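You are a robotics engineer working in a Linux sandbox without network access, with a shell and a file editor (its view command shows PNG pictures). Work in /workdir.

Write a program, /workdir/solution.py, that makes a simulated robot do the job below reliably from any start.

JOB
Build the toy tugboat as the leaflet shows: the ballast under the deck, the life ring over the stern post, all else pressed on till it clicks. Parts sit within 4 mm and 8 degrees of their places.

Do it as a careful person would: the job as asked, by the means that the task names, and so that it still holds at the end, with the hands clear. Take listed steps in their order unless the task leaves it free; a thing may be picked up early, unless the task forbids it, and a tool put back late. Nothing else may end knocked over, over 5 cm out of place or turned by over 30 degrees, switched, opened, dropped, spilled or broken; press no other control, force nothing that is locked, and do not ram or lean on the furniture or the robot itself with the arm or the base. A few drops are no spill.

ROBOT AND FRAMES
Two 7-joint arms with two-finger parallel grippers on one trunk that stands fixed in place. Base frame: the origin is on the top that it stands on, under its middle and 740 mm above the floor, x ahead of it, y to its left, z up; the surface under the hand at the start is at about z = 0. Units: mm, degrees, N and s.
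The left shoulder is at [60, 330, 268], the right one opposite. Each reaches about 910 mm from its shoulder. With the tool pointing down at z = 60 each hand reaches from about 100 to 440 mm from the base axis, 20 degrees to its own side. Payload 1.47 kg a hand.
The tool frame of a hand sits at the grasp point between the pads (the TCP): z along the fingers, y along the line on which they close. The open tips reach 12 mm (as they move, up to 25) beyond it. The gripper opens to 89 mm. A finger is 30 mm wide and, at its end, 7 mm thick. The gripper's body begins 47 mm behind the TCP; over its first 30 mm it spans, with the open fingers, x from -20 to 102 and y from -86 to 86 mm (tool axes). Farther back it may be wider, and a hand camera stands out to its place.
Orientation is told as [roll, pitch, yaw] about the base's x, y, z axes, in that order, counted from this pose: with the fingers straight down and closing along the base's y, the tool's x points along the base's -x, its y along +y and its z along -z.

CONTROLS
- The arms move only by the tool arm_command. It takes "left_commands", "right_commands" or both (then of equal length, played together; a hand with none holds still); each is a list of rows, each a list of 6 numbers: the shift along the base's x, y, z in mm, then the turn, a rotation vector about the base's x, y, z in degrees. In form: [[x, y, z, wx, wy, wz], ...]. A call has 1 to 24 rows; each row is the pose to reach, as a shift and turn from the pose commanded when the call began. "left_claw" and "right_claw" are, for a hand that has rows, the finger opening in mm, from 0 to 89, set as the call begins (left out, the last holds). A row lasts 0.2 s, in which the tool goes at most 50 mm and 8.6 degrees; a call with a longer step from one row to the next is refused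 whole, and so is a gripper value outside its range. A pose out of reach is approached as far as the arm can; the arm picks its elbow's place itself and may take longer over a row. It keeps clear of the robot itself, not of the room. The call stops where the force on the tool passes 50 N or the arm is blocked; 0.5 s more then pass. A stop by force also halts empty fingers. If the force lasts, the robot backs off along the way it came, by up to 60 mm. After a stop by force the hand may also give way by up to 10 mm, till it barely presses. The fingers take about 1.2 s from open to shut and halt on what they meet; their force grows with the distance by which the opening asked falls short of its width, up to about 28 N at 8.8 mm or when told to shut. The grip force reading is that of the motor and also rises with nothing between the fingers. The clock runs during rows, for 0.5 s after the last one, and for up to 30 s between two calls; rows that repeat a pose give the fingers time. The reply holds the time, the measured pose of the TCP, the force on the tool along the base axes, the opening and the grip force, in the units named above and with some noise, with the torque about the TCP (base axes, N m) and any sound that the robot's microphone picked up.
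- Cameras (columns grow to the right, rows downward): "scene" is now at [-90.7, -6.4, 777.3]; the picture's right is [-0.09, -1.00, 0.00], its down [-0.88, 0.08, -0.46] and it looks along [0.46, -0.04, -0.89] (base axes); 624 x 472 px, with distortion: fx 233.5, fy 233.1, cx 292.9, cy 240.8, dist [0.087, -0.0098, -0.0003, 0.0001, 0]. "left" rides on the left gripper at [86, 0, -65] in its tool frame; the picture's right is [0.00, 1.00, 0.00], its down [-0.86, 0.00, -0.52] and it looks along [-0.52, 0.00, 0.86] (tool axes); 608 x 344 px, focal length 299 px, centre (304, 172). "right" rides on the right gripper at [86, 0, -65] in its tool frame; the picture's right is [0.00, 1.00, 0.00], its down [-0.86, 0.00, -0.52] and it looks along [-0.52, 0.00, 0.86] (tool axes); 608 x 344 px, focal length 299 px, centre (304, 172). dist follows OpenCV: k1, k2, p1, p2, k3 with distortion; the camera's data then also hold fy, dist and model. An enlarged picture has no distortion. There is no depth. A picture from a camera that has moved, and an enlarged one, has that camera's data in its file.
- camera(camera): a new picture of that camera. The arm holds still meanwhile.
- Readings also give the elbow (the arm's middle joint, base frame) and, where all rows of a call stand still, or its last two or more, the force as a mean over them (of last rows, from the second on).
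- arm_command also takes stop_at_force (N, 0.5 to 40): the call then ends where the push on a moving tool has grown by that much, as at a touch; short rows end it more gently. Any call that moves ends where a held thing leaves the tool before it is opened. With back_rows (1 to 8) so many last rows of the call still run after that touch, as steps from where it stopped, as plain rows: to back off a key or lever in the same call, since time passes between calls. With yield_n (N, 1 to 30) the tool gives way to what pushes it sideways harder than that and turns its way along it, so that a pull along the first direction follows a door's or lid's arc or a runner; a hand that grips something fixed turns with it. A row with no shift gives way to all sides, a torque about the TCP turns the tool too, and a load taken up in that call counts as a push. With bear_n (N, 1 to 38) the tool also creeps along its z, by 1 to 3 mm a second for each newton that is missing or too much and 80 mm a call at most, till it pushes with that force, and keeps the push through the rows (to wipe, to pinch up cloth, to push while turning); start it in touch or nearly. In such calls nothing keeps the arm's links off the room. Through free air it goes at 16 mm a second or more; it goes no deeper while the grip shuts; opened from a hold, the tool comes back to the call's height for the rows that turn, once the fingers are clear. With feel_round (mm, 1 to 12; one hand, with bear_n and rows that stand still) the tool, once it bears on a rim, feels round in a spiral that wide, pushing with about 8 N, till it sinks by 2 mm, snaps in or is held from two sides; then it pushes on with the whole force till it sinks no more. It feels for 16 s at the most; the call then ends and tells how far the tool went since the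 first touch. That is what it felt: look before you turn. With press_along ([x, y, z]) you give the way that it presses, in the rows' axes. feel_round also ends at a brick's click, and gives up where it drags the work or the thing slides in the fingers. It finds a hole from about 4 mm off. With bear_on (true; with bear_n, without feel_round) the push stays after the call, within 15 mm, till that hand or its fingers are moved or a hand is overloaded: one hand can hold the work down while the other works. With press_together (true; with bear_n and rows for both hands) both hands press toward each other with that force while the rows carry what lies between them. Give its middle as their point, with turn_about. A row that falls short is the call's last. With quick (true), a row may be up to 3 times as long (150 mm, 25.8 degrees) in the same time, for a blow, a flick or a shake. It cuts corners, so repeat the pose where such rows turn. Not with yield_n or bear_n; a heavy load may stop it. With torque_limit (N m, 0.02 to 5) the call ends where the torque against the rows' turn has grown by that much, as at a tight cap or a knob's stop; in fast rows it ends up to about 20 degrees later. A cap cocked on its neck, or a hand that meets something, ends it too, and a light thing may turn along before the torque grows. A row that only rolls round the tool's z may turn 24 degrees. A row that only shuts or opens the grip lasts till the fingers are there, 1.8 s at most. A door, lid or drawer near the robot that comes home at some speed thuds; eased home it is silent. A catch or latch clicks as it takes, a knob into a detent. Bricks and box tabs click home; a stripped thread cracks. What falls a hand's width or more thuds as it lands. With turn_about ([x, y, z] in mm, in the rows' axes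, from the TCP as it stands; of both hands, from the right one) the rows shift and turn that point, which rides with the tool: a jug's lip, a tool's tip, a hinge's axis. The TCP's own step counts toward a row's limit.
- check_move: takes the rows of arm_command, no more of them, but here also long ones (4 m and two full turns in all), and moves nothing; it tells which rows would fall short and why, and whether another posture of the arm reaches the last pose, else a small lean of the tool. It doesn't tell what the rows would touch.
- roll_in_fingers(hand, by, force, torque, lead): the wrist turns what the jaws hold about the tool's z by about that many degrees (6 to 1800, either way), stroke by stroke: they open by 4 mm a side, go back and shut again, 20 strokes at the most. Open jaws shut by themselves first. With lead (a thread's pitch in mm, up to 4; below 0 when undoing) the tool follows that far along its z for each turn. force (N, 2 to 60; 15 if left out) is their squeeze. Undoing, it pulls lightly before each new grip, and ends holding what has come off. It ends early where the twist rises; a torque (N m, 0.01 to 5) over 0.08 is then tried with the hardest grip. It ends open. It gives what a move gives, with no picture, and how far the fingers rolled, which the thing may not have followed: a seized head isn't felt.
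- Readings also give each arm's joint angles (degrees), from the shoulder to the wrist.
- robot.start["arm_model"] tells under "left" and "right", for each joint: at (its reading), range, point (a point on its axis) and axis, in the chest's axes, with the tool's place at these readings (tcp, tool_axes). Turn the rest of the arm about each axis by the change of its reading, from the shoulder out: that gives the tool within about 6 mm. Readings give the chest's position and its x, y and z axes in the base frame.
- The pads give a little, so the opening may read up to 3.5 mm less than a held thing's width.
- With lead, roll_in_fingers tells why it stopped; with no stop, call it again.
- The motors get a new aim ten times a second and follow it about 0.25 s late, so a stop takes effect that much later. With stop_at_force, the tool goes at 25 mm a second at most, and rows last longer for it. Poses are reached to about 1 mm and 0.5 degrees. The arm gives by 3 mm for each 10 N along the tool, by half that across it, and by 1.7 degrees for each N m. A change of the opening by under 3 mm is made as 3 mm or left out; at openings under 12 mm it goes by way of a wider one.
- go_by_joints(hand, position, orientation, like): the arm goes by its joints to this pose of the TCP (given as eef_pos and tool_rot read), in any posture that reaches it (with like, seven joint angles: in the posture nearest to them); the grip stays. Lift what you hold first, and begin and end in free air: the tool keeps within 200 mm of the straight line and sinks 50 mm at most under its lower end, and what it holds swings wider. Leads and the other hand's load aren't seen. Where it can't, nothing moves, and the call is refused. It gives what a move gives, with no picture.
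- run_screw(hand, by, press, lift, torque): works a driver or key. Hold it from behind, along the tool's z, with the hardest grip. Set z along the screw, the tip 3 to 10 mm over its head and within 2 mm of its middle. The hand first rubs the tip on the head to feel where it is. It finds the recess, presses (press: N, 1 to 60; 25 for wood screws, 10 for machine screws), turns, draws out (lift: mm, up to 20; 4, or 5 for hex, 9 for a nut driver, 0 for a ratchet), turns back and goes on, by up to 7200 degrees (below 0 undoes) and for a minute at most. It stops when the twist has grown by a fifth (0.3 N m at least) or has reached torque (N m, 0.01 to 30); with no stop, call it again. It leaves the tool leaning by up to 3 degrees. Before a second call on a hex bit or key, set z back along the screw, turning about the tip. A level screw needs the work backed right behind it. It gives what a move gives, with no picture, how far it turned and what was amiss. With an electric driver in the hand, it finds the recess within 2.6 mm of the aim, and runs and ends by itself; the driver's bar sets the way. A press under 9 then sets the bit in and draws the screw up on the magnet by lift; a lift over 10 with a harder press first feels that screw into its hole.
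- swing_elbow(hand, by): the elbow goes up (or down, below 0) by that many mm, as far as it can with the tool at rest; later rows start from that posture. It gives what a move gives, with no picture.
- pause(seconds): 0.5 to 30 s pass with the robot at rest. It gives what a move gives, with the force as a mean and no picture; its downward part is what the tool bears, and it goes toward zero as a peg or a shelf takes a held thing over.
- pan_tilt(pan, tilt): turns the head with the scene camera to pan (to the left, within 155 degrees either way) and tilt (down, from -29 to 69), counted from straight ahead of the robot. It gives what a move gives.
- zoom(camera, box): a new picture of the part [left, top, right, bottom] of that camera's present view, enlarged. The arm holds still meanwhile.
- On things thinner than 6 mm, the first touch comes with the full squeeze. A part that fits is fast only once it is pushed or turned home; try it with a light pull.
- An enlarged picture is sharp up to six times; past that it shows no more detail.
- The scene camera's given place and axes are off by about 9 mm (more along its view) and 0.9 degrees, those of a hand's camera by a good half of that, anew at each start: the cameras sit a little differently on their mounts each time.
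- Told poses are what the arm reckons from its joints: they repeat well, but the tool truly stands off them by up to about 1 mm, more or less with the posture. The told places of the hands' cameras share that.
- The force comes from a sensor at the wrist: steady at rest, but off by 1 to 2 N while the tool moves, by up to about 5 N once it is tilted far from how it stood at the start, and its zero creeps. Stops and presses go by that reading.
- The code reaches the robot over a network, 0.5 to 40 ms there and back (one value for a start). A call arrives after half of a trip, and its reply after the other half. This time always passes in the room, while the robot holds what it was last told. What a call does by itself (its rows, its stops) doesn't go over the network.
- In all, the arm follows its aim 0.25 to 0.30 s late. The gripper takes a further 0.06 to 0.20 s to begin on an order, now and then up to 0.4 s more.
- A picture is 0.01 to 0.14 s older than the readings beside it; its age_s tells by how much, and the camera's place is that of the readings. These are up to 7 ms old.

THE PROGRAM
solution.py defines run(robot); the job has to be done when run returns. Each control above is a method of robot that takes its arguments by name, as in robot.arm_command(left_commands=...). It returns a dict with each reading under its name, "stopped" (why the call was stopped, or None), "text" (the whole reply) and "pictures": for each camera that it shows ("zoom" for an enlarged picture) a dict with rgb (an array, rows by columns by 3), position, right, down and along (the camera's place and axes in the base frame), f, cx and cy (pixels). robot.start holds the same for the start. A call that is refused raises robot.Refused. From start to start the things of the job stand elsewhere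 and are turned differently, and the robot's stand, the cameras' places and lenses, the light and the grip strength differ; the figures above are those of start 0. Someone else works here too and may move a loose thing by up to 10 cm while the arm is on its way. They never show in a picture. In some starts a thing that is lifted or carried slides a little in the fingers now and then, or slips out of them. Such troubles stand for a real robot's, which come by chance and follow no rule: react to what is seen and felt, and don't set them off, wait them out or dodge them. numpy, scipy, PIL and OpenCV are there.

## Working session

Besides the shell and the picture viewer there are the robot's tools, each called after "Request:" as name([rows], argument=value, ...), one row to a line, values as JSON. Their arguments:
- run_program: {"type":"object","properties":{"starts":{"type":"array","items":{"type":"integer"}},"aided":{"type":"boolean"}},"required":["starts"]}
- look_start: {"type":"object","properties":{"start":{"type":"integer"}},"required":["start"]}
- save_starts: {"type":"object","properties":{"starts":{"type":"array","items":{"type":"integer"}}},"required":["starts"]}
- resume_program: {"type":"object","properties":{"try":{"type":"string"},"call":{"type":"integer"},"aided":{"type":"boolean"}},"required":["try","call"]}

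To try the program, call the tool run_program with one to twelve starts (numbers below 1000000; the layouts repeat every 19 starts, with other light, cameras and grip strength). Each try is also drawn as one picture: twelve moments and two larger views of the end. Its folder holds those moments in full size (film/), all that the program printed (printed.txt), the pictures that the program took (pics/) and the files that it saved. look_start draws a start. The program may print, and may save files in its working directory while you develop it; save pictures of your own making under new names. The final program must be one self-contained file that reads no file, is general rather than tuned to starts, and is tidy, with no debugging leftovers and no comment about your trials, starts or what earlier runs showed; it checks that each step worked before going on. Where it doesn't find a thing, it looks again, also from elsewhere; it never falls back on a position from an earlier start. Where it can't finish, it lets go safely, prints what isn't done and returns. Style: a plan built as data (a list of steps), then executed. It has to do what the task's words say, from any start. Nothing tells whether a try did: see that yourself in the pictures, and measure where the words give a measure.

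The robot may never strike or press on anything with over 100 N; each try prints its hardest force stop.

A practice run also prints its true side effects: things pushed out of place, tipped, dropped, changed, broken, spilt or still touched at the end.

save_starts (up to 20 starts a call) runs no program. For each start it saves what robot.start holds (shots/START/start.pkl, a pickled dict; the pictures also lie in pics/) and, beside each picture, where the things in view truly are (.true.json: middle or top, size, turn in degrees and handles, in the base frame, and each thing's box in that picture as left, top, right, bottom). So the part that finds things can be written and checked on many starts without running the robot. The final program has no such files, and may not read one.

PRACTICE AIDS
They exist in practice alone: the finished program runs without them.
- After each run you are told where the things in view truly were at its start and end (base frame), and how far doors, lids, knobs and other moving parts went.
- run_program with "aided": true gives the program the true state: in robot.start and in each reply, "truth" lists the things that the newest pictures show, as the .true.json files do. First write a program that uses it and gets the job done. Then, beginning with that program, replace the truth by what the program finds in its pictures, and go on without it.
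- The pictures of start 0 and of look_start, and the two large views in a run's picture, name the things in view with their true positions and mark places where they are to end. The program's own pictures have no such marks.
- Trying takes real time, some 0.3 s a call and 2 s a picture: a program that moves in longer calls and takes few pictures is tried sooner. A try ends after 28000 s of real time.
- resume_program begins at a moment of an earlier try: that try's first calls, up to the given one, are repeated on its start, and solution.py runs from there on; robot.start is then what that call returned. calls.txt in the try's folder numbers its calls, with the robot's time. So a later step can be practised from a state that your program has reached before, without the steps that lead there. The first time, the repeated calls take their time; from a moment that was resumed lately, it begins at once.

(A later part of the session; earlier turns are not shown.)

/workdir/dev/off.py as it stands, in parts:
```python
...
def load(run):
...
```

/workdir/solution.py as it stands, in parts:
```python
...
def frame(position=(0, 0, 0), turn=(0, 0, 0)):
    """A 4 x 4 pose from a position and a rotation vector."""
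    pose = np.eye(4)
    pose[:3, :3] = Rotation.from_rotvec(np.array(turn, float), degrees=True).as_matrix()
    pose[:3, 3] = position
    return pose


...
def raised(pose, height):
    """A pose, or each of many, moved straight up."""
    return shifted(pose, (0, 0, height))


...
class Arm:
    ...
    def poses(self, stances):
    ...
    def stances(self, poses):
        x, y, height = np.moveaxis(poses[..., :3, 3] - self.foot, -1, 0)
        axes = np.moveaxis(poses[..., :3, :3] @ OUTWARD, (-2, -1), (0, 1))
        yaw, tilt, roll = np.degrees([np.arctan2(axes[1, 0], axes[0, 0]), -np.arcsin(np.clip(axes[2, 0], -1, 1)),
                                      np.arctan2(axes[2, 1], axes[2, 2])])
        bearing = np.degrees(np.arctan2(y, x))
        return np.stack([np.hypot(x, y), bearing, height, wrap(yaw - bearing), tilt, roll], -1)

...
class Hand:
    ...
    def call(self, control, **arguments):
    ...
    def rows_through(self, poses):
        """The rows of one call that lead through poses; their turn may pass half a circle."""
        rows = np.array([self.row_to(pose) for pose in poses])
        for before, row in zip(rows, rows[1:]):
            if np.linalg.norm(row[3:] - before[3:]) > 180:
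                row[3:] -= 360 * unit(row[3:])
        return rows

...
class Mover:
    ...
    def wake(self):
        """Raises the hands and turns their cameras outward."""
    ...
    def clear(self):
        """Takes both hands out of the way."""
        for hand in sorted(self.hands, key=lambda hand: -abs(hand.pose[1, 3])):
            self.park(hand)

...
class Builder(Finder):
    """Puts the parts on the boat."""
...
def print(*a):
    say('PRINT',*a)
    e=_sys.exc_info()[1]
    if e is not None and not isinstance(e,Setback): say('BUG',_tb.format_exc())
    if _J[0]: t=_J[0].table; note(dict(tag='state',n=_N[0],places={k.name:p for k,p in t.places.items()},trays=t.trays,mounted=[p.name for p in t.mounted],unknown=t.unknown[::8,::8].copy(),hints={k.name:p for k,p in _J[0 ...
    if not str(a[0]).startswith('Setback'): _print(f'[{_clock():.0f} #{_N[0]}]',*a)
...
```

```bash
cd /workdir && ls runs | tail -30; cat dev/faults.py dev/hooks.py dev/tr.sh; python3 dev/sum.py 021
```

```text
019_start58
019_start65
019_start66
019_start67
019_start68
019_start69
019_start70
019_start72
019_start73
019_start74
019_start75
020_start76
020_start77
020_start78
020_start79
020_start80
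020_start81
020_start84
020_start91
020_start92
020_start93
021_start76
021_start77
021_start78
021_start80
021_start81
021_start84
021_start91
021_start92
021_start93

# ---- injected faults (development only)
_FT={}
def _seed(r,s,robot):
    rng=np.random.default_rng(int(robot.start['pictures']['scene']['rgb'].sum()))
    order=rng.permutation(len(PARTS))
    _FT.update(rng=rng,drops={PARTS[k] for k in order[:NDROP]},shifts={PARTS[k] for k in order[NDROP:NDROP+NSHIFT]},now=None)
    say('FAULTS drop',[p.name for p in _FT['drops']],'shift',[p.name for p in _FT['shifts']])
_wrap(Builder,'__init__',_seed)
def _deliver(j,mount):
    part,rng=j.load.part,_FT['rng']
    if part in _FT['drops']: _FT['drops'].discard(part); _FT['now']=rng.uniform(0.05,1.0)
    if part in _FT['shifts']:
        _FT['shifts'].discard(part); a,r=rng.uniform(0,6.28),rng.uniform(25,100)
        j.table.places[HULL]=shifted(j.table.places[HULL],(r*np.cos(a),r*np.sin(a),0))@level(0,0,0,rng.uniform(-10,10)); say('INJECT shift',round(r))
_wrap(Builder,'deliver',before=_deliver)
_follow=Hand.follow
def _f(h,path,claw=None):
    if _FT.get('now') is None: return _follow(h,path,claw)
    k=max(2,int(_FT['now']*len(path))); _FT['now']=None
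    _follow(h,path[:k],claw); say('INJECT drop',_J[0].load.part.name,show(_J[0].load.pose).round())
    h.grip(h.gap+12); h.call('pause',seconds=0.6); h.grip(0); return False
Hand.follow=_f

# ---- development hooks
import time as _t, functools as _ft, traceback as _tb, sys as _sys
_J=[None]; _N=[0]; _T0=_t.time()
def _clock(): return _J[0].hands[0].readings['clock'] if _J[0] else 0
def say(*a):
    with open('trace.txt','a') as f: _print(f'[{_clock():6.1f} #{_N[0]}]',*a,file=f)
import builtins as _b
_print=_b.print
def print(*a):
    say('PRINT',*a)
    e=_sys.exc_info()[1]
    if e is not None and not isinstance(e,Setback): say('BUG',_tb.format_exc())
    if _J[0]: t=_J[0].table; note(dict(tag='state',n=_N[0],places={k.name:p for k,p in t.places.items()},trays=t.trays,mounted=[p.name for p in t.mounted],unknown=t.unknown[::8,::8].copy(),hints={k.name:p for k,p in _J[0].hints.items()}))
    if not str(a[0]).startswith('Setback'): _print(f'[{_clock():.0f} #{_N[0]}]',*a)
def _wrap(owner,name,after=None,before=None):
    f=owner[name] if isinstance(owner,dict) else getattr(owner,name)
    @_ft.wraps(f)
    def g(*a,**k):
        if before: before(*a,**k)
        r=f(*a,**k)
        if after: after(r,*a,**k)
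        return r
    if isinstance(owner,dict): owner[name]=g
    else: setattr(owner,name,g)
_wrap(Builder,'__init__',lambda r,s,robot:_J.__setitem__(0,s))
def _count(*a,**k): _N[0]+=1
def _called(r,h,control,**k):
    if control=='check_move':
        if 'every row is in reach' not in r['text']: say('    cannot',h.side,len(k[h.side+'_commands']),r['text'][:170].replace('\n',' '))
        return
    ex=[l for l in r['text'].split('\n') if l.startswith(('heard','stopped','the ')) and 'as much as was asked' not in l and control in('arm_command','pause','go_by_joints')]
    if 'bear_n' in k or (control=='arm_command' and h.force[2]>10) or ('stop_at_force' in k and (r['stopped'] or k['stop_at_force']==10)) or ex or r.get('stopped'):
        say('   ',h.side,{a:round(b) for a,b in k.items() if a in('bear_n','stop_at_force')},('stop' if 'stop_at_force' in k else r['stopped']) if r['stopped'] else '',h.pose[:3,3].round(1),'F',h.force,'gap',h.gap,[e[:150] for e in ex])
    if 'truth' in r:
        for t in r['truth']: TRUE[t['name']]=t
TRUE={}
_wrap(Hand,'call',_called,_count)
def _pic(view,things,tag,**kw):
    overlay(view,[(t.shape,p) for t,p in things],f'{_N[0]:03d}_{tag}'.replace(' ','_'))
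    keep(view,tag,n=_N[0],things=[(t.name,p) for t,p in things],mounted=[p.name for p in _J[0].table.mounted],**kw)
def _true(th):
    t=TRUE.get(NAMES[[k for k in THING if THING[k] is th][0]]); return (t['centre'],t['yaw'],t['tilt']) if t else ''
_M=[]
_wrap(globals(),'measure',lambda r,view,thing,*a,**k:_M.append((view,thing,*r)))
_wrap(globals(),'measure_slip',lambda r,view,thing,pose,o:(say('  slip',thing.name,show6(inverse(pose)@r[0]),round(r[1],2)),_pic(view,[(thing,r[0])],'slip '+thing.name,before=pose)))
_wrap(globals(),'gaze',lambda r,view,pose,o:(say('  gaze',r,_true(SAILOR)),_pic(view,[(SAILOR,pose)],'gaze')))
_wrap(globals(),'measure_freely',lambda r,views,thing,g,o,f:(say('  examine',thing.name,'lead',carry(g,thing.middle).round(),'->',carry(r[0],thing.middle).round(1),show(r[0])[3:].round(1),round(r[1],2),len(views),_true(thing)),[_pic(v,[(thing,r[0])],f'exam{k} '+thing.name,lead=g) for k,v in enumerate(views)]))
_wrap(Hand,'drag',lambda r,h,s,i:say('  drag',s.round()))
_F=[]; _D=[0]
_wrap(globals(),'fit',lambda r,views,*a,**k:_F.append((views,*r)))
def _report(name,text):
    f=getattr(Builder,name)
    @_ft.wraps(f)
    def g(self,*a,**k):
        if not _D[0]: _M.clear()
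        m=len(_M); _F.clear(); _D[0]+=1
        try: return f(self,*a,**k)
        finally:
            _D[0]-=1
            try: text(_M[m:],self,*a,**k)
            except Exception as e: say('hook',name,repr(e))
    setattr(Builder,name,g)
def _located(M,j,hand,thing):
    M=[m for m in M if m[1] is thing]; v,_,p,q=max(M,key=lambda m:m[3]-(distance(m[2],j.table.places[thing]) if thing in j.table.places else 0)); say('  locate',thing.name,show(p),round(q,2),_true(thing)); _pic(v,[(thing,p)],'locate '+thing.name)
_report('locate',_located)
def _tracked(M,j,hand,view=None):
    v,b,p,q=max([m for m in M if m[0] is M[-1][0]],key=lambda m:m[3]); say('  hull',show(p)[[0,1,3]],[round(float(m[3]),2) for m in M][:3],_true(HULL)); _pic(v,[(b,p)],'hull')
_report('track_boat',_tracked)
def _seat(M,j,hand,part):
    v,t,p,q=M[-1]; say('  seat',t.name,show6(inverse(j.table.seat(part))@p),round(q,2),_true(part)); _pic(v,[(t,p)],'seat '+part.name)
_report('check_seat',_seat)
def _cal(M,j,side):
    V,p,q=_F[-1]; say('calibrate',side,show(p),round(q,2),show6(V[0].hand.mount),_true(HULL))
    for v in V: keep(v,'cal')
_report('calibrate',_cal)
def _fetched(M,j,part,m):
    M=[m for m in M if m[1] is part]
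    if M: v,_,p,q=M[-1]; say('  held' if j.load else '  not held',part.name,show(p)[[0,1,3]],[round(float(m[3]),2) for m in M[-2:]],'gap',v.gap); _pic(v,[(part,p)],'held '+part.name)
_report('fetch',_fetched)
def _insp(M,j):
    say('inspect',[(m[1].name,round(float(m[3]),2),round(float(distance(m[2],j.table.seat(m[1]))),1)) for m in M if m[1] in PARTS])
_report('inspect',_insp)
_wrap(Builder,'choose_grasp',lambda r,j,part,m:say('==',part.name,r[0].side,r[0].arm.stances(j.table.places[part]@r[1].tool).round(),'w',r[1].width,'top',r[2][:,2,3].max().round()))
_wrap(Builder,'insert',before=lambda j,on:say('  insert',j.load.part.name,j.load.hand.arm.stances(j.load.tool_for(j.table.places[HULL]@on)).round(),j.load.hand.joints.round()))
_wrap(Builder,'offset',lambda r,j,on:say('  offset',j.load.part.name,np.r_[r[:2]@j.load.hand.pose[:2,:2],r[2]].round(1)))
_wrap(Builder,'go',lambda r,j,h,*a,**k:say('      at',h.side,h.arm.stances(h.pose).round(),h.joints.round()))
_wrap(Builder,'put_down',before=lambda j,goal:say('  put down',show(goal)))
_wrap(Builder,'press_from_above',before=lambda j,h,p:say('  top press',p.name))
_wrap(Hand,'go_by_joints',lambda r,h,g:say('  unwound',h.side,_P['j'],h.joints.round()),lambda h,g:_P.update(j=h.joints.round()))
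_wrap(Hand,'lift_elbow',lambda r,h:_P['n']<_N[0] and say('  elbow',h.side,_P['j'],h.joints.round(),round(distance(h.pose,_P['p']),1),round(_clock()-_P['t'],1)),lambda h:_P.update(j=h.joints.round(),n=_N[0],p=h.pose,t=_clock()))
_wrap(Table,'add_to_boat',lambda r,t,p:say('MOUNTED',p.name))
_wrap(Table,'notice',lambda r,t,*a,**k:_noticed(t),lambda t,*a,**k:_P.update(old=dict(t.places)))
_P={}
def _noticed(t):
    new=[(k.name,show(p).round()) for k,p in t.places.items() if _P['old'].get(k) is not p]
    if new: say('  notice',*[f'{n}{p}' for n,p in new])
_wrap(Sight,'__init__',lambda r,s,v:keep(v,'sight',n=_N[0]))
PLAN=[(getattr(Builder,a.__name__),*r) for a,*r in PLAN]
_run=run
def run(robot):
    try: _run(robot)
    except Exception: print(_tb.format_exc())
    finally:
        say('end, real',round(_t.time()-_T0)); 
        say('peak MB',__import__('resource').getrusage(0).ru_maxrss//1024)
#!/bin/sh
# tr.sh run from to : compact trace
awk -v a=${2:-0} -v b=${3:-9999} '{s=$0; sub(/^[^#]*#/,"",s); n=s+0; if(n>=a&&n<=b) print}' /workdir/runs/$1/trace.txt | sed -e "s/{'stop_at_force': \([0-9]*\)}/saf\1/; s/{'bear_n': \([0-9]*\.[0-9]\)[0-9]*/bear \1/; s/ \[\]$//; s/  */ /g; s/\[ /[/g; s/\.0\([],]\)/\1/g; s/\. / /g; s/ \]/]/g; s/ hand would fall short//" | cut -c1-${W:-210}
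021_start76 206.6s  L{shift}<#86 hull isn't where it was.>~(4)~(4)~~(5)<#121 ballast didn't go onto its seat.><#121 there is no way on with ballast.><#121 there is no way on with ballast.><#121 there is no way on with ballast.><#121 there is no way on with ballast.><#121 there is no way on with ballast.><#121 there is no way on with ballast.><#121 there is no way on with ballast.><#121 there is no way on with ballast.><#129 Gave up at step 'mount'. Not on boat: ballast, deck, funnel,>
021_start77 1464.4s ball:L{drop}<#90 ballast slipped out of fingers.>XL deck:L{drop}<#151 deck slipped out of fingers.>XLbbb! funn:L~bbb! cabi:L~b! gggL{drop}*<#296 sailor slipped out of fingers.>XLDLDLDLDLD<#409 sailor can't be taken to its seat.>LDLD(10)LDLDRD<#516 sailor can't be taken to its seat.>RDRDRDRD(-2)RD<#617 sailor can't be taken to its seat.>RD(-2)RDRD(-2)RDRD(-2)<#797 sailor can't be taken to its seat.>RDRD(-2)RDRD(-2)RD<#1065 sailor can't be taken to its seat.>RD(-2)RDRD(-2)RDDRAG<#1319 no hand can take sailor where it lies.>XDRAG<#1339 no hand can take sailor where it lies.>XDRAG<#1365 no hand can take sailor where it lies.>XDRAG<#1385 no hand can take sailor where it lies.><#1388 Gave up at step 'mount'. Not on boat: sailor, life ring, fun>
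021_start78 989.1s ball:L deck:L{shift}<#116 hull isn't where it was.>bb! funn:Rbb! cabi:R<#190 cabin needs another grasp.>R{drop}*<#210 cabin slipped out of fingers.>XR~b! sail:gL(-2)~b! life:L ftop:R{drop}<#399 funnel top slipped out of fingers.>XLDLb! whee:L{drop}*<#492 wheelhouse slipped out of fingers.>XRDRDRDLDRD<#621 wheelhouse can't be taken to its seat.>Rbb! roof:L~bb! lamp:Rb! 
021_start80 747.2s ball:L{drop}*<#86 ballast slipped out of fingers.>XL deck:L{drop}<#145 deck slipped out of fingers.>XL(-3)bb! funn:R~b! cabi:R{shift}<#237 hull isn't where it was.>b! gggggR<#298 sailor needs another grasp.><#298 no hand can take sailor where it lies.>XDRAG<#320 no hand can take sailor where it lies.>XDRAG<#341 no hand can take sailor where it lies.>XDRAG<#363 no hand can take sailor where it lies.>XDRAG<#384 no hand can take sailor where it lies.>XDRAG<#410 no hand can take sailor where it lies.>XDRAG<#430 no hand can take sailor where it lies.>XDRAG<#450 no hand can take sailor where it lies.>XDRAG<#470 no hand can take sailor where it lies.><#474 Gave up at step 'mount'. Not on boat: sailor, life ring, fun>
021_start81 1419.1s ball:L deck:L{drop}<#113 deck slipped out of fingers.>XX<#172 deck is nowhere to be seen.>X<#219 deck is nowhere to be seen.>XX<#275 deck is nowhere to be seen.>XDRAG<#298 no hand can take deck where it lies.>XLbbbTbbb! funn:Lbb! cabi:L{drop}<#401 cabin slipped out of fingers.>XL<#432 fingers didn't get round cabin.>XLDLbbbTbbb! sail:gggL{drop}*<#562 sailor slipped out of fingers.>XgggL~b! life:L ftop:L<#664 fingers didn't get round funnel top.>XL~bbb! whee:L<#715 wheelhouse needs another grasp.>L(-2)~bb! roof:L{shift}DL<#786 hull isn't where it was.>bbb! lamp:Lbb! 
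021_start84 419.2s ball:R deck:Lbb! R{drop}<#155 funnel slipped out of fingers.>XL<#192 hull isn't where it was.>~<#213 funnel didn't go onto its seat.><#222 hull isn't where it was.><#240 funnel didn't go onto its seat.><#249 hull isn't where it was.><#262 hull has been moved.><#267 hull isn't where it was.><#280 hull isn't where it was.><#293 hull isn't where it was.>D<#305 Gave up at step 'mount'. Not on boat: funnel, cabin, sailor,>
021_start91 694.2s ball:L{drop}<#90 ballast slipped out of fingers.>XL deck:Lbb! funn:Lb! cabi:R<#196 cabin needs another grasp.>RbbbTbb! ggL{drop}*<#275 sailor slipped out of fingers.>X<#329 sailor is nowhere to be seen.>X<#380 sailor is nowhere to be seen.>X<#431 sailor is nowhere to be seen.>X<#482 sailor is nowhere to be seen.>X<#510 left hand can't get to where it has to.><#511 left hand can't get to where it has to.><#512 left hand can't get to where it has to.><#513 left hand can't get to where it has to.><#514 left hand can't get to where it has to.><#516 Gave up at step 'mount'. Not on boat: sailor, life ring, fun>
021_start92 801.9s ball:L deck:Lbb! funn:L{drop}<#146 funnel slipped out of fingers.>XR<#180 hull has been moved.>~~<#199 funnel didn't go onto its seat.><#204 hull has been moved.><#208 hull isn't where it was.>b! cabi:R{drop}*<#252 cabin slipped out of fingers.>XRbbb! sail:ggLD(-2)L(-2)~b! life:L ftop:L{drop}*<#421 funnel top slipped out of fingers.>XL~bb! whee:L~b! roof:L(-2)bbbTbbb! lamp:R{shift}<#559 hull isn't where it was.>b! 
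021_start93 1012.7s ball:L{drop}<#91 ballast slipped out of fingers.>XR deck:Lbbb! funn:L{drop}<#188 funnel slipped out of fingers.>XLbbb! cabi:R{shift}<#249 hull isn't where it was.>bbbTbbb! sail:ggL~b! life:L ftop:LbbbTbb! whee:L{drop}*<#424 wheelhouse slipped out of fingers.>XLDLDLDLDLD<#537 wheelhouse can't be taken to its seat.>RDRDRDL~bbb! roof:Lbb! lamp:Rbbb! 
```

```bash
cd /workdir && W=190 dev/tr.sh 021_start76 55 130; ls runs/021_start76/*.jpg | head -60
```

```text
[78.6 #55] at right [380 -80 350 0 0 -0.] [-34 -24 -36 115 -14 85 13.]
[80.3 #56] unwound right [-34 -24 -36 115 -14 85 13.] [-78 -19 -2 116 -0 83 0.]
[89.5 #59] at left [410 -70 169 -104 -0 -0.] [37 -8 32 135 6 52 -108.]
[92.6 #62] at left [407 -81 169 -3 0 0.] [30 -12 50 135 11 53 -12.]
[95.2 #65] at left [408 -56 169 3 0 0.] [17 -10 38 135 8 53 -4.]
[99.2 #68] at left [411 -68 168 104 0 0.] [8 -13 57 135 14 53 93.]
[99.2 #69] calibrate left [208.82 -56.6 0 -85.22 0] 0.96 [-2.26 0.87 3 -0.39 0.07 -0.01] ([209, -58, 33], -85, 0)
[99.2 #69] notice life ring[203 190 4 0 0.] lamp[193 -438 4 0 0.] roof[275 -442 4 90 0.] funnel top[196 -365 4 0 0.] wheelhouse[277 -369 4 90 0.] funnel[198 -292 4 0 0.] cabin[279 -297 4 90 
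[99.2 #71] == ballast left [150 -27 43 27 28 0.] w 14 top 168.0
[105.3 #73] at left [150 -26 103 26 28 -0.] [8 -31 8 166 11 72 8.]
[105.3 #75] locate ballast [195.58 263.71 4.2 96.97 0] 0.79 ([194, 264, 13], -83, 0)
[116.1 #81] held ballast [196.78 264.05 100.34] [0.7, 0.65] gap 14.1
[116.1 #81] INJECT shift 71
[119.5 #84] at left [460 -61 125 57 28 0.] [28 21 26 110 13 70 43.]
[119.5 #84] insert ballast [460 -61 55 57 28 0.] [28 21 26 110 13 70 43.]
[119.5 #85] slip ballast [0.19 3.84 -1.23 1.86 0.84 -2.13] 0.88
[119.5 #86] hull [292.96 -61.02 -86.65] [0.22, 0.18, 0.12] ([209, -58, 33], -85, 0)
[119.5 #86] PRINT Setback: the hull isn't where it was.
[125.7 #89] at left [456 -62 262 0 -15 -0.] [34 -17 26 131 10 49 -8.]
[129.8 #92] at left [459 -62 262 90 -15 0.] [15 -4 52 115 -13 70 100.]
[136.0 #95] at left [458 -61 262 -90 -15 -0.] [41 -2 13 114 16 71 -104.]
[136.0 #96] notice hull[209 -57 0 -85 0.]
[143.6 #99] at left [417 -68 124 72 26 1.] [37 8 21 126 22 62 49.]
[143.6 #99] insert ballast [417 -68 56 72 26 1.] [37 8 21 126 22 62 49.]
[143.6 #100] slip ballast [0 -0 0.13 -0 0 -0.18] 0.89
[143.6 #101] hull [209.32 -56.96 -85.21] [0.96] ([209, -58, 33], -85, 0)
[146.2 #104] slip ballast [0 0 -0.17 0 0 -0.01] 0.91
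[146.2 #104] hull [209.72 -56.92 -85.2] [0.9] ([209, -58, 33], -85, 0)
[146.2 #104] offset ballast [-0.6 0.4 29.7]
[149.9 #106] left saf3 stop [214.3 -57.4 74.1] F [-0.7 -0.8 0.5] gap 14.1
[149.9 #107] slip ballast [-0 0 -0.13 0 0.01 -1.38] 0.88
[149.9 #107] hull [210.39 -57.01 -85.17] [0.79] ([209, -58, 33], -85, 0)
[149.9 #107] offset ballast [-0.2 -0 17.8]
[156.8 #108] left saf10 [214.3 -57.9 72.8] F [-1.5 -0.7 1.9] gap 14.1
[159.4 #109] left saf3 stop [213.9 -57.9 66.3] F [-1 -0.9 0.6] gap 14.1
[159.4 #110] slip ballast [-0.16 -5.58 4.11 -4.54 0.01 -0.12] 0.7
[159.4 #110] hull [213.19 -56.78 -85.37] [0.82] ([212, -59, 33], -85, 0)
[159.4 #110] offset ballast [1.6 0.6 14.1]
[165.8 #111] left saf10 [213.9 -57.9 64.6] F [-0.3 -0.4 -0.7] gap 14.1
[167.7 #112] left saf3 stop [215 -57.7 61.3] F [-0.5 -0.6 -0.1] gap 14.1
[167.7 #113] slip ballast [0.1 -2.05 3.9 3.68 -0.74 1.32] 0.79
[167.7 #113] hull [216.07 -56.73 -86] [0.83] ([215, -58, 33], -86, 0)
[167.7 #113] offset ballast [1.5 0.2 13.2]
[174.2 #114] left saf10 [215.1 -57.4 60.8] F [-0.4 0.7 4.6] gap 14.1
[175.5 #115] left saf3 stop [214.9 -57.2 60.3] F [-0.9 -0.2 1.1] gap 14.1
[175.5 #116] slip ballast [-0.18 -0.84 1.02 0.62 0.43 -0.85] 0.83
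[175.5 #117] hull [216.11 -57.42 -86.14] [0.75, 0.65, 0.19] ([215, -58, 33], -86, 0)
[175.5 #117] offset ballast [2.2 -0.6 13.1]
[183.9 #118] left saf10 [214.6 -57.3 60] F [0.2 0.7 5.2] gap 14.1
[186.7 #119] left saf3 stop [214.9 -57 54.3] F [0.3 -0.5 0.4] gap 14.1
[186.7 #120] slip ballast [-0.06 -0.2 5.24 -1.13 -0.49 0.99] 0.88
[186.7 #120] hull [214.27 -56.24 -85.14] [0.82] ([213, -58, 33], -85, 0)
[186.7 #120] offset ballast [4.3 0.4 12.5]
[189.7 #121] PRINT Setback: the ballast didn't go onto its seat.
[189.7 #121] PRINT Setback: there is no way on with the ballast.
[189.7 #121] PRINT Setback: there is no way on with the ballast.
[189.7 #121] PRINT Setback: there is no way on with the ballast.
[189.7 #121] PRINT Setback: there is no way on with the ballast.
[189.7 #121] PRINT Setback: there is no way on with the ballast.
[189.7 #121] PRINT Setback: there is no way on with the ballast.
[189.7 #121] PRINT Setback: there is no way on with the ballast.
[189.7 #121] PRINT Setback: there is no way on with the ballast.
[195.0 #122] left saf3 stop [214.5 -58.1 54.5] F [-0.4 -0.5 0.2] gap 14.1
[205.1 #128] elbow left [-4 -40 -52 114 -31 93 30.] [-45 -22 -28 115 -10 84 10.] 0.7 1.4
[205.1 #128] at left [380 80 350 0 0 0.] [-45 -22 -28 115 -10 84 10.]
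[206.6 #129] unwound left [-45 -22 -28 115 -10 84 10.] [-77 -19 -2 116 -1 83 1.]
[206.6 #129] PRINT Gave up at the step 'mount' Not on the boat: ballast, deck, funnel, cabin, sailor, life ring, funnel top, wheelhouse, roof, lamp.
[206.6 #129] end, real 460
[206.6 #129] peak MB 233
runs/021_start76/075_locate_ballast.jpg
runs/021_start76/081_held_ballast.jpg
runs/021_start76/085_slip_ballast.jpg
runs/021_start76/086_hull.jpg
runs/021_start76/100_slip_ballast.jpg
runs/021_start76/101_hull.jpg
runs/021_start76/104_hull.jpg
runs/021_start76/104_slip_ballast.jpg
runs/021_start76/107_hull.jpg
runs/021_start76/107_slip_ballast.jpg
runs/021_start76/110_hull.jpg
runs/021_start76/110_slip_ballast.jpg
runs/021_start76/113_hull.jpg
runs/021_start76/113_slip_ballast.jpg
runs/021_start76/116_slip_ballast.jpg
runs/021_start76/117_hull.jpg
runs/021_start76/120_hull.jpg
runs/021_start76/120_slip_ballast.jpg
```

```bash
cd /workdir && cat mont.py; cd runs/021_start76; python3 ../../mont.py /tmp/m.png 3 075_locate_ballast.jpg 081_held_ballast.jpg 085_slip_ballast.jpg 104_slip_ballast.jpg 107_slip_ballast.jpg 110_slip_ballast.jpg 113_slip_ballast.jpg 116_slip_ballast.jpg 120_slip_ballast.jpg 2>&1 | tail -3
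```

```text
import sys,cv2,numpy as np
def mont(files,out,cols=3,w=624,h=None):
    ims=[cv2.imread(f) if isinstance(f,str) else f for f in files]
    if h is None: h=max(int(i.shape[0]*w/i.shape[1]) for i in ims)
    o=[]
    for f,i in zip(files,ims):
        s=min(w/i.shape[1],h/i.shape[0]); i=cv2.resize(i,None,fx=s,fy=s,interpolation=cv2.INTER_AREA if s<1 else cv2.INTER_CUBIC)
        c=np.zeros((h,w,3),np.uint8); c[:i.shape[0],:i.shape[1]]=i[:h,:w]
        if isinstance(f,str): cv2.putText(c,f.split('/')[-1][:-4],(3,14),0,0.45,(0,255,255),1)
        o.append(c)
    while len(o)%cols:o.append(o[0]*0)
    cv2.imwrite(out,np.vstack([np.hstack(o[k:k+cols]) for k in range(0,len(o),cols)]))
if __name__=='__main__':
    mont(sys.argv[4:],sys.argv[1],int(sys.argv[2]),int(sys.argv[3]))
    mont(sys.argv[4:],sys.argv[1],int(sys.argv[2]),int(sys.argv[3]))
                                                   ~~~^^^^^^^^^^^^^
ValueError: invalid literal for int() with base 10: '075_locate_ballast.jpg'
```

```bash
cd /workdir/runs/021_start76; python3 ../../mont.py /tmp/m.png 3 608 075_locate_ballast.jpg 081_held_ballast.jpg 085_slip_ballast.jpg 104_slip_ballast.jpg 107_slip_ballast.jpg 110_slip_ballast.jpg 113_slip_ballast.jpg 116_slip_ballast.jpg 120_slip_ballast.jpg 2>&1 | tail -3
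```

```text
(no output)
```

View /tmp/m.png

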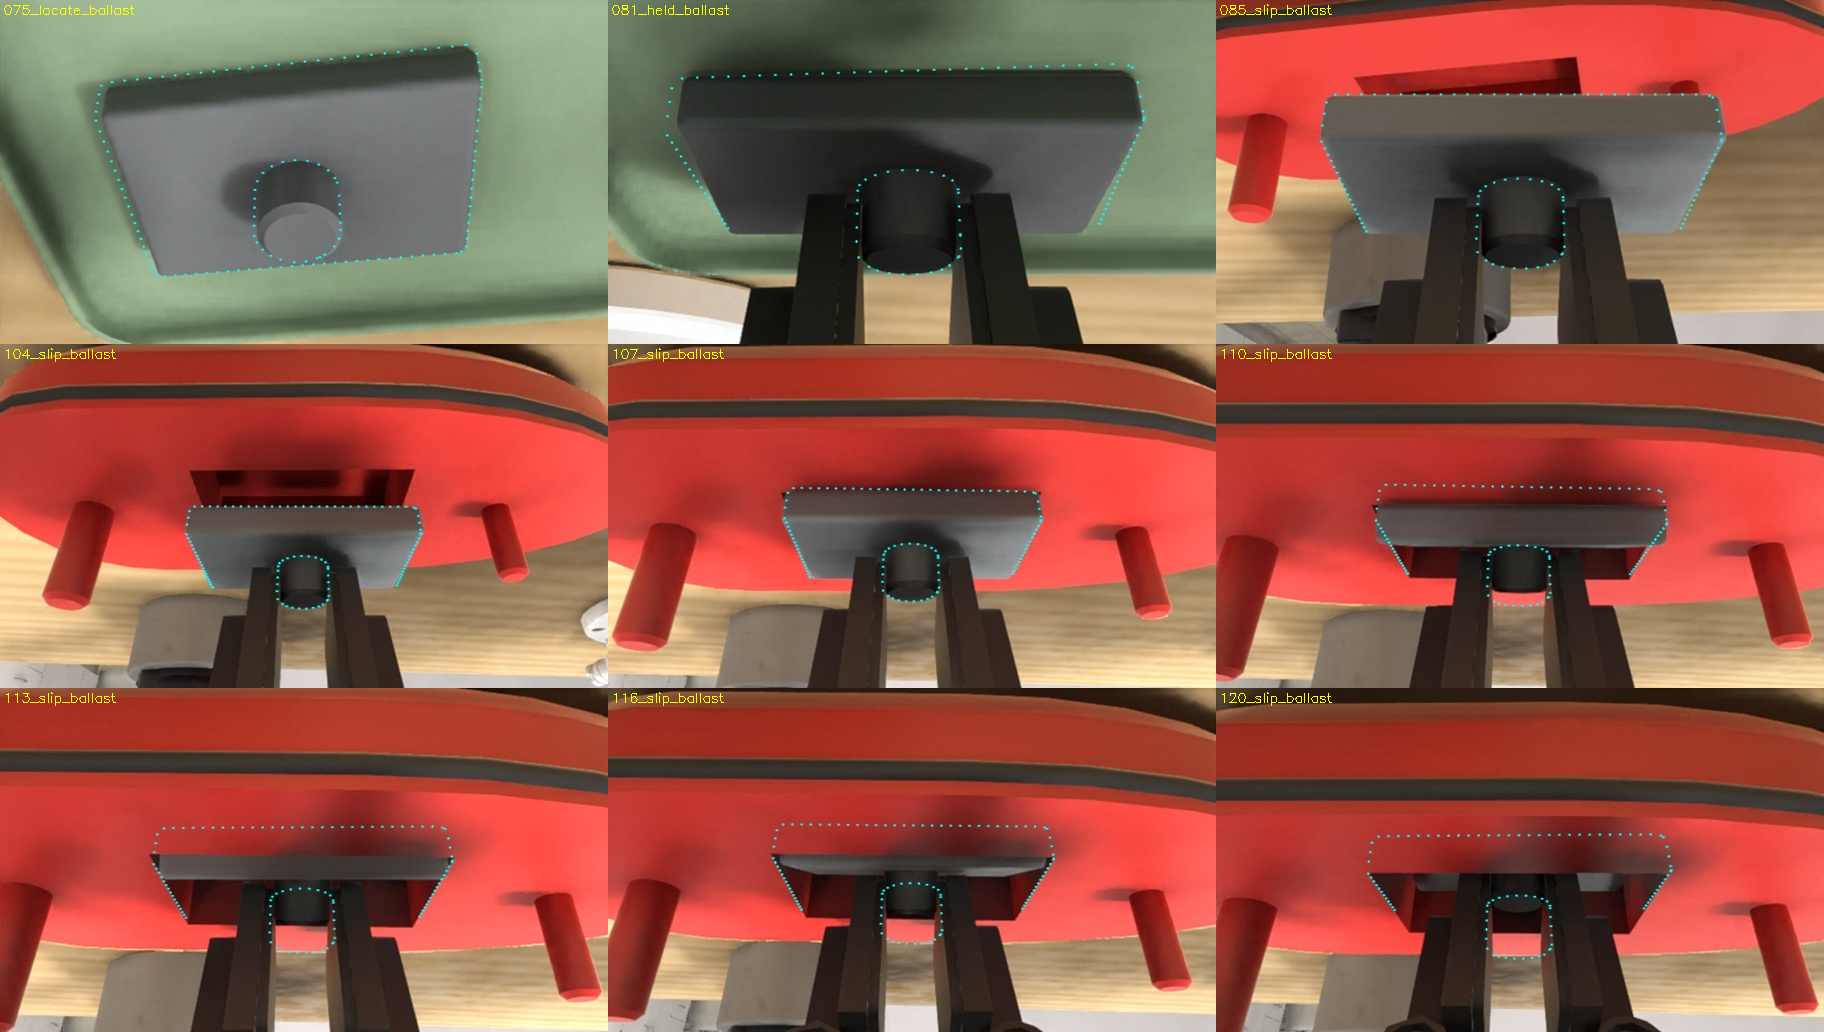

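```bash
cd /workdir && cat src/[1-6]*.py > solution.py && cat >> solution.py <<'EOF'

def run(robot):
    b=Builder(robot); b.wake(); b.clear()
    h=b.hands[1]; other=b.hands[0]
    for x,y in ((195,264),(180,250),(215,260),(230,280),(170,200)):
        out=[]
        for twist in (-120,-90,-60,-30,0,30,60,90,120):
          for tilt in (0,):
            st=h.arm.stances(frame((x,y,40)))
            goal=h.arm.poses(np.r_[st[:3],twist,tilt,0])
            a=h.arm.stances(h.pose); e=h.arm.stances(raised(goal,100))
            way=list(h.arm.poses(np.linspace(a,e,9)))+[goal]
            rows=np.round(h.rows_through(way),3).tolist()
            t=h.call('check_move',right_commands=rows)['text']
            out.append((twist,'ok' if 'every row is in reach' in t else t[:120].replace('\n',' ')))
        print((x,y),'r',round(np.hypot(x-60,y-330)),st[:2].round())
        for o in out: print('   ',o)
EOF
python3 - <<'EOF'
import json,glob
for f in sorted(glob.glob('/workdir/shots/*/pics/*scene*.true.json'),key=lambda f:int(f.split('/')[3])):
    d=json.load(open(f)); L=d if isinstance(d,list) else d.get('things',d)
    for t in L:
        if 'ballast' in t['name']: 
            c=t.get('centre'); import math
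            print(f.split('/')[3],c,t.get('size'),t.get('yaw'),round(math.hypot(c[0]-60,c[1]-330)),round(math.hypot(c[0]-60,c[1]+330)))
EOF
```

```text
0 [194.0, 264.0, 13.0] [58.0, 38.0, 18.0] -83.0 149 609
1 [626.0, 474.0, 13.0] [58.0, 38.0, 18.0] -135.0 584 983
2 [205.0, 312.0, 13.0] [58.0, 38.0, 18.0] -92.0 146 658
3 [211.0, 270.0, 13.0] [58.0, 38.0, 18.0] -91.0 162 619
5 [601.0, 454.0, 13.0] [58.0, 38.0, 18.0] -131.0 555 953
6 [206.0, 275.0, 13.0] [58.0, 38.0, 18.0] -88.0 156 622
7 [259.0, 285.0, 13.0] [58.0, 38.0, 18.0] -98.0 204 646
8 [258.0, 285.0, 13.0] [58.0, 38.0, 18.0] -87.0 203 646
9 [202.0, 268.0, 13.0] [58.0, 38.0, 18.0] -93.0 155 615
10 [208.0, 233.0, 13.0] [58.0, 38.0, 18.0] -91.0 177 582
11 [625.0, 466.0, 13.0] [58.0, 38.0, 18.0] -143.0 581 976
12 [621.0, 477.0, 13.0] [58.0, 38.0, 18.0] -134.0 580 983
13 [578.0, 421.0, 13.0] [58.0, 38.0, 18.0] -137.0 526 912
14 [208.0, 277.0, 13.0] [58.0, 38.0, 18.0] -91.0 157 625
15 [245.0, 502.0, 13.0] [58.0, 38.0, 18.0] -85.0 253 852
16 [214.0, 417.0, 13.0] [58.0, 38.0, 18.0] -100.0 177 763
18 [253.0, 272.0, 13.0] [58.0, 38.0, 18.0] -92.0 202 632
```

Request:
run_program(starts=[76], aided=true)

```text
start 76: the program ran to its end; ended at 19 s after 55 calls; force stops 0; side effects: none; picture: runs/022_start76/film.png
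truly, at the start (base frame, mm): tugboat hull middle [209.0, -58.0, 33.0], turned -85.0 degrees; ballast block middle [194.0, 264.0, 13.0], turned -83.0 degrees; life ring middle [203.0, 188.0, 9.0], turned -83.0 degrees; tugboat deck middle [281.0, 210.0, 15.0], turned -83.0 degrees; tugboat cabin middle [281.0, -298.0, 20.0], turned -92.0 degrees; wheelhouse middle [278.0, -372.0, 19.0], turned -92.0 degrees; wheelhouse roof middle [275.0, -444.0, 13.0], turned -92.0 degrees; roof lamp middle [194.0, -439.0, 15.0], turned -92.0 degrees; tugboat funnel middle [199.0, -295.0, 29.0], turned -92.0 degrees; funnel top middle [196.0, -367.0, 11.0], turned -92.0 degrees; toy sailor middle [211.0, 128.0, 22.0], turned -83.0 degrees; tugboat leaflet middle [482.0, -40.0, 133.0], turned -98.0 degrees; deck tray middle [244.0, 205.0, 6.0], turned -83.0 degrees
truly, at the end (base frame, mm): tugboat hull middle [209.0, -58.0, 33.0], turned -85.0 degrees; tugboat cabin middle [281.0, -298.0, 20.0], turned -92.0 degrees; wheelhouse middle [278.0, -372.0, 19.0], turned -92.0 degrees; wheelhouse roof middle [275.0, -444.0, 13.0], turned -92.0 degrees; roof lamp middle [194.0, -439.0, 15.0], turned -92.0 degrees; tugboat funnel middle [199.0, -295.0, 29.0], turned -92.0 degrees; funnel top middle [196.0, -367.0, 11.0], turned -92.0 degrees
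t by 13.0 mm and 2.0 degrees; no cl')
(230, 280) r 177 [633.  74.]
    (-120, 'right hand would fall short: row 9, 10 (row 9: the arm would meet the other arm; short by 18.0 mm and 0.0 degrees; no cl')
    (-90, 'right hand would fall short: row 9, 10 (row 9: the arm would meet the other arm; short by 17.0 mm and 1.0 degrees; no cl')
    (-60, 'right hand would fall short: row 9, 10 (row 9: the arm would meet the other arm; short by 12.0 mm and 1.0 degrees; no cl')
    (-30, 'right hand would fall short: row 9, 10 (row 9: the arm would meet the other arm; short by 12.0 mm and 1.0 degrees; no cl')
    (0, 'right hand would fall short: row 9, 10 (row 9: the arm would meet the other arm; short by 20.0 mm and 2.0 degrees; no cl')
    (30, 'right hand would fall short: row 9, 10 (row 9: the arm would meet the other arm; short by 14.0 mm and 2.0 degrees; no cl')
    (60, 'right hand would fall short: row 9, 10 (row 9: the arm would meet the other arm; short by 36.0 mm and 5.0 degrees; no cl')
    (90, 'right hand would fall short: row 9, 10 (row 9: the arm would meet the other arm; short by 62.0 mm and 9.0 degrees; no cl')
    (120, 'right hand would fall short: row 9, 10 (row 9: the arm would meet the other arm; short by 12.0 mm and 2.0 degrees; no cl')
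(170, 200) r 170 [541.  78.]
    (-120, 'right hand would fall short: row 9, 10 (row 9: the arm would meet the other arm; short by 7.0 mm and 0.0 degrees; anothe')
    (-90, 'right hand would fall short: row 9, 10 (row 9: the arm would meet the other arm; short by 7.0 mm and 0.0 degrees; anothe')
    (-60, 'right hand would fall short: row 9, 10 (row 9: the arm would meet the other arm; short by 7.0 mm and 0.0 degrees; anothe')
    (-30, 'right hand would fall short: row 9, 10 (row 9: the arm would meet the other arm; short by 7.0 mm and 1.0 degrees; anothe')
    (0, 'right hand would fall short: row 9, 10 (row 9: the arm would meet the other arm; short by 7.0 mm and 1.0 degrees; anothe')
    (30, 'right hand would fall short: row 9, 10 (row 9: the arm would meet the other arm; short by 45.0 mm and 6.0 degrees; anoth')
    (60, 'right hand would fall short: row 9, 10 (row 9: the arm would meet the other arm; short by 9.0 mm and 1.0 degrees; no cle')
    (90, 'right hand would fall short: row 9, 10 (row 9: the arm would meet the other arm; short by 9.0 mm and 1.0 degrees; anothe')
    (120, 'right hand would fall short: row 9, 10 (row 9: the arm would meet the other arm; short by 8.0 mm and 1.0 degrees; anothe')
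```

```bash
cd /workdir && cut -c1-150 runs/022_start76/printed.txt | sed 's/right hand would fall short//; s/the arm would meet//' | head -32; python3 - <<'EOF'
import pickle,numpy as np
s=pickle.load(open('shots/0/start.pkl','rb'))
m=s['arm_model']['left']; print(m['range']); print(m['at']); print(np.round(m['point'])); print(np.round(m['axis'],2)); print(m['tcp'])
EOF
```

```text
(195, 264) r 150 [609.  77.]
    (-120, ': row 9, 10 (row 9:  the other arm; short by 40.0 mm and 1.0 degrees; no cl')
    (-90, ': row 9, 10 (row 9:  the other arm; short by 41.0 mm and 2.0 degrees; no cl')
    (-60, ': row 9, 10 (row 9:  the other arm; short by 31.0 mm and 2.0 degrees; no cl')
    (-30, ': row 9, 10 (row 9:  the other arm; short by 45.0 mm and 3.0 degrees; no cl')
    (0, ': row 9, 10 (row 9:  the other arm; short by 45.0 mm and 4.0 degrees; no cl')
    (30, ': row 9, 10 (row 9:  the other arm; short by 31.0 mm and 4.0 degrees; no cl')
    (60, ': row 9, 10 (row 9:  the other arm; short by 80.0 mm and 10.0 degrees; no c')
    (90, ': row 9, 10 (row 9:  the other arm; short by 85.0 mm and 13.0 degrees; no c')
    (120, ': row 9, 10 (row 9:  the other arm; short by 34.0 mm and 6.0 degrees; no cl')
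(180, 250) r 144 [592.  78.]
    (-120, ': row 9, 10 (row 9:  the other arm; short by 42.0 mm and 1.0 degrees; no cl')
    (-90, ': row 9, 10 (row 9:  the other arm; short by 35.0 mm and 1.0 degrees; no cl')
    (-60, ': row 9, 10 (row 9:  the other arm; short by 42.0 mm and 3.0 degrees; no cl')
    (-30, ': row 9, 10 (row 9:  the other arm; short by 49.0 mm and 4.0 degrees; no cl')
    (0, ': row 9, 10 (row 9:  the other arm; short by 44.0 mm and 4.0 degrees; no cl')
    (30, ': row 9, 10 (row 9:  the other arm; short by 52.0 mm and 6.0 degrees; no cl')
    (60, ': row 9, 10 (row 9:  the other arm; short by 89.0 mm and 12.0 degrees; no c')
    (90, ': row 9, 10 (row 9:  the other arm; short by 71.0 mm and 11.0 degrees; no c')
    (120, ': row 9, 10 (row 9:  the other arm; short by 38.0 mm and 7.0 degrees; no cl')
(215, 260) r 170 [610.  75.]
    (-120, ': row 9, 10 (row 9:  the other arm; short by 22.0 mm and 0.0 degrees; no cl')
    (-90, ': row 9, 10 (row 9:  the other arm; short by 23.0 mm and 1.0 degrees; no cl')
    (-60, ': row 9, 10 (row 9:  the other arm; short by 11.0 mm and 1.0 degrees; no cl')
    (-30, ': row 9, 10 (row 9:  the other arm; short by 26.0 mm and 2.0 degrees; no cl')
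    (0, ': row 9, 10 (row 9:  the other arm; short by 27.0 mm and 3.0 degrees; no cl')
    (30, ': row 9, 10 (row 9:  the other arm; short by 11.0 mm and 1.0 degrees; no cl')
    (60, ': row 9, 10 (row 9:  the other arm; short by 57.0 mm and 7.0 degrees; no cl')
    (90, ': row 9, 10 (row 9:  the other arm; short by 65.0 mm and 10.0 degrees; no c')
    (120, ': row 9, 10 (row 9:  the other arm; short by 13.0 mm and 2.0 degrees; no cl')
(230, 280) r 177 [633.  74.]
    (-120, ': row 9, 10 (row 9:  the other arm; short by 18.0 mm and 0.0 degrees; no cl')
[[-175.0, 175.0], [-116.0, 118.0], [-175.0, 175.0], [-3.0, 181.0], [-175.0, 175.0], [-95.0, 178.0], [-175.0, 175.0]]
[40.35, 16.94, 5.24, 91.41, -1.64, 71.74, -134.15]
[[ 60. 330.   0.]
 [ 60. 330.   0.]
 [125. 275. 280.]
 [160. 239. 265.]
 [405. -11. 231.]
 [405. -11. 231.]
 [458. -65. 134.]]
[[ 0.    0.   -1.  ]
 [ 0.65  0.76  0.  ]
 [-0.22  0.19 -0.96]
 [ 0.71  0.7  -0.03]
 [-0.66  0.68  0.31]
 [ 0.72  0.7   0.  ]
 [-0.   -0.    1.  ]]
[457.9, -65.1, -15.5]
```

```bash
cd /workdir && W=170 dev/tr.sh 021_start77 296 410 | grep -v ' at \|cannot\|elbow\|unwound' | head -70
```

```text
[447.9 #296] PRINT Setback: the sailor slipped out of the fingers.
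[462.5 #309] examine sailor lead [347 349 18.] -> [336.9 354.2 8.4] [31.1 93.4] 0.92 3 ([338, 355, 9], -116, 93)
[462.5 #311] == sailor left [275 5 28 -31 -3 5.] w 18 top 145.0
[474.1 #315] locate sailor [353.16 346.23 9.48 30.98 93.43] 0.96 ([338, 355, 9], -116, 93)
[483.9 #321] held sailor [353.72 346.4 30.75] [0.91, 0.96] gap 17.7
[486.9 #324] put down [398 360 9 180 90.]
[486.9 #325] slip sailor [-0.02 -0 0 0 0 -0] 0.99
[492.6 #327] left saf3 stop [378.8 360.3 28.5] F [-0.4 0.1 -0.2] gap 17.7
[495.5 #331] == sailor left [320 5 29 -5 -0 0.] w 18 top 131.0
[497.9 #335] locate sailor [397.39 359.83 9 0.89 90] 0.79 ([381, 361, 9], -90, 93)
[508.1 #341] held sailor [397.43 359.36 3.47] [0.74, 0.8] gap 17.7
[510.3 #344] put down [398 360 9 180 90.]
[510.3 #345] slip sailor [-0.58 -0.06 0.17 -0.01 4.2 0.04] 0.99
[516.5 #347] left saf3 stop [380.3 360.1 29.7] F [-0.2 -0.1 -0.1] gap 17.7
[519.5 #351] == sailor left [320 5 29 -5 -0 0.] w 18 top 132.0
[521.9 #355] locate sailor [397.34 359.83 9 0.53 90] 0.79 ([381, 361, 9], -92, 93)
[531.9 #361] held sailor [397.55 359.91 0.49] [0.73, 0.79] gap 17.7
[534.2 #364] put down [398 360 9 180 90.]
[534.2 #365] slip sailor [-0.5 -0.03 0.24 0.02 4.09 0.04] 0.99
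[540.7 #367] left saf3 stop [380.2 360.2 29.5] F [0.4 0.2 -0.8] gap 17.7
[543.4 #371] == sailor left [320 5 29 -5 -0 0.] w 18 top 132.0
[545.8 #375] locate sailor [397.64 360.01 9 0.01 90] 0.79 ([381, 361, 9], -91, 93)
[555.8 #381] held sailor [398 359.77 2.76] [0.75, 0.79] gap 17.7
[558.1 #384] put down [398 360 9 180 90.]
[558.1 #385] slip sailor [-0.59 -0.05 0.17 -0.02 4.28 0.03] 0.99
[564.6 #387] left saf3 stop [380.2 360.1 30.1] F [0.3 -0.1 -0.4] gap 17.7
[567.9 #391] == sailor left [320 5 29 -5 -0 0.] w 18 top 132.0
[570.1 #395] locate sailor [397.44 358.88 9 7.49 90] 0.81 ([381, 360, 9], -91, 93)
[580.5 #401] held sailor [397.67 359.51 5.12] [0.78, 0.79] gap 18.0
[582.8 #404] put down [398 360 9 180 90.]
[582.8 #405] slip sailor [-0.47 -0.03 0.22 0.01 3.88 0.09] 1.0
[589.4 #407] left saf3 stop [380.7 360.3 29.5] F [0.1 -0.2 -0.4] gap 18.0
[592.7 #409] PRINT Setback: the sailor can't be taken to its seat.
```

```bash
cd /workdir && W=170 dev/tr.sh 021_start93 424 640 | grep -v ' at \|cannot\|elbow\|unwound\|held\|notice' | head -60
```

```text
[583.4 #424] PRINT Setback: the wheelhouse slipped out of the fingers.
[605.0 #437] examine wheelhouse lead [223 72 15.] -> [223.8 71.3 17] [161.2 90] 0.97 3 ([222, 72, 17], -19, 90)
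[605.0 #439] == wheelhouse left [311 -59 34 -50 15 0.] w 36 top 142.0
[626.9 #443] locate wheelhouse [218.95 57.19 17 161.46 90] 1.0 ([222, 72, 17], -19, 90)
[640.7 #452] put down [247.5 47.01 17 -150 90]
[640.7 #453] slip wheelhouse [-0 -0.1 0 0 -0 0] 0.98
[646.8 #455] left saf3 stop [243.8 53.6 34.6] F [-0.3 0.4 0.7] gap 36.0
[650.5 #459] == wheelhouse left [319 -56 36 -4 -0 0.] w 36 top 141.0
[653.2 #463] locate wheelhouse [248.01 46.86 17 -150.27 90] 1.0 ([239, 61, 17], 30, 90)
[666.6 #472] put down [267.5 27.01 17 -150 90]
[666.6 #473] slip wheelhouse [-0 -0.36 0 -0 0 -0] 1.0
[673.1 #475] left saf3 stop [256.5 45.5 36.2] F [-0.3 -0.1 0.4] gap 36.0
[676.4 #479] == wheelhouse left [346 -55 36 -5 -0 0.] w 36 top 138.0
[678.9 #483] locate wheelhouse [267.41 26.79 17 -149.71 90] 1.0 ([258, 40, 17], 30, 90)
[691.2 #492] put down [267.5 7.01 17 -150 90]
[691.2 #493] slip wheelhouse [-0 -0.08 -0 -0 0 -0] 1.0
[697.4 #495] left saf3 stop [257.1 25.3 36.4] F [-0.2 0.2 0.3] gap 36.0
[700.4 #499] == wheelhouse left [363 -57 36 -3 -0 0.] w 36 top 139.0
[702.9 #503] locate wheelhouse [267.62 7.02 17 -149.79 90] 1.0 ([259, 21, 17], 30, 90)
[714.8 #512] put down [267.5 -12.99 17 -150 90]
[714.8 #513] slip wheelhouse [-0 -0.22 -0 -0 -0 -0] 1.0
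[721.1 #515] left saf3 stop [257.2 4.9 36.4] F [-0.2 0.1 0.3] gap 36.0
[724.1 #519] == wheelhouse left [380 -59 36 -1 -0 0.] w 36 top 138.0
[727.0 #523] locate wheelhouse [267.82 -13.48 17 -149.76 90] 1.0 ([259, 0, 17], 30, 90)
[739.5 #532] put down [267.5 -12.99 17 -150 90]
[739.5 #533] slip wheelhouse [-0 -0.16 0 -0 -0 -0] 1.0
[745.8 #535] left saf3 stop [257.9 4.7 36.3] F [-0.5 -0.2 0.2] gap 36.0
[749.1 #537] PRINT Setback: the wheelhouse can't be taken to its seat.
[757.0 #542] == wheelhouse right [389 60 36 60 -0 -0.] w 36 top 351.0
[765.0 #547] locate wheelhouse [265.83 -12.25 17 -149.78 90] 0.98 ([259, 1, 17], 30, 90)
[781.6 #557] put down [252.5 -12.99 17 150 90]
[781.6 #558] slip wheelhouse [-0 -0.08 0 -0 0 0] 0.99
[787.9 #560] right saf3 stop [262.6 6.1 36.1] F [0.5 -0.3 0.8] gap 36.0
[791.0 #564] == wheelhouse right [402 59 30 1 30 -0.] w 36 top 142.0
[794.2 #568] locate wheelhouse [252.58 -11.85 17 149.81 90] 0.93 ([261, 1, 17], -30, 90)
[810.6 #578] put down [280 80 0 150 0.]
[810.6 #579] slip wheelhouse [0 0 0.12 -0 -0 -0] 0.89
[816.8 #581] right saf3 stop [273 69.6 31.7] F [0.3 0.1 1] gap 36.0
[819.8 #585] == wheelhouse right [465 62 32 -92 -0 0.] w 34 top 142.0
[826.8 #591] locate wheelhouse [279.53 79.79 -0 149.67 0] 0.96 ([280, 80, 15], -30, 0)
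[843.1 #607] put down [240 20 0 -120 0.]
[843.1 #608] slip wheelhouse [-0 -0 -0.34 -0 0 -0] 0.85
[850.6 #610] right saf3 stop [240.5 21 32.2] F [1 -0.2 0.9] gap 34.1
[865.0 #626] == wheelhouse left [359 -60 32 -60 -0 0.] w 34 top 349.0
[872.9 #631] locate wheelhouse [242.22 19.05 -0 -118.88 0] 1.0 ([241, 20, 15], 61, 0)
```

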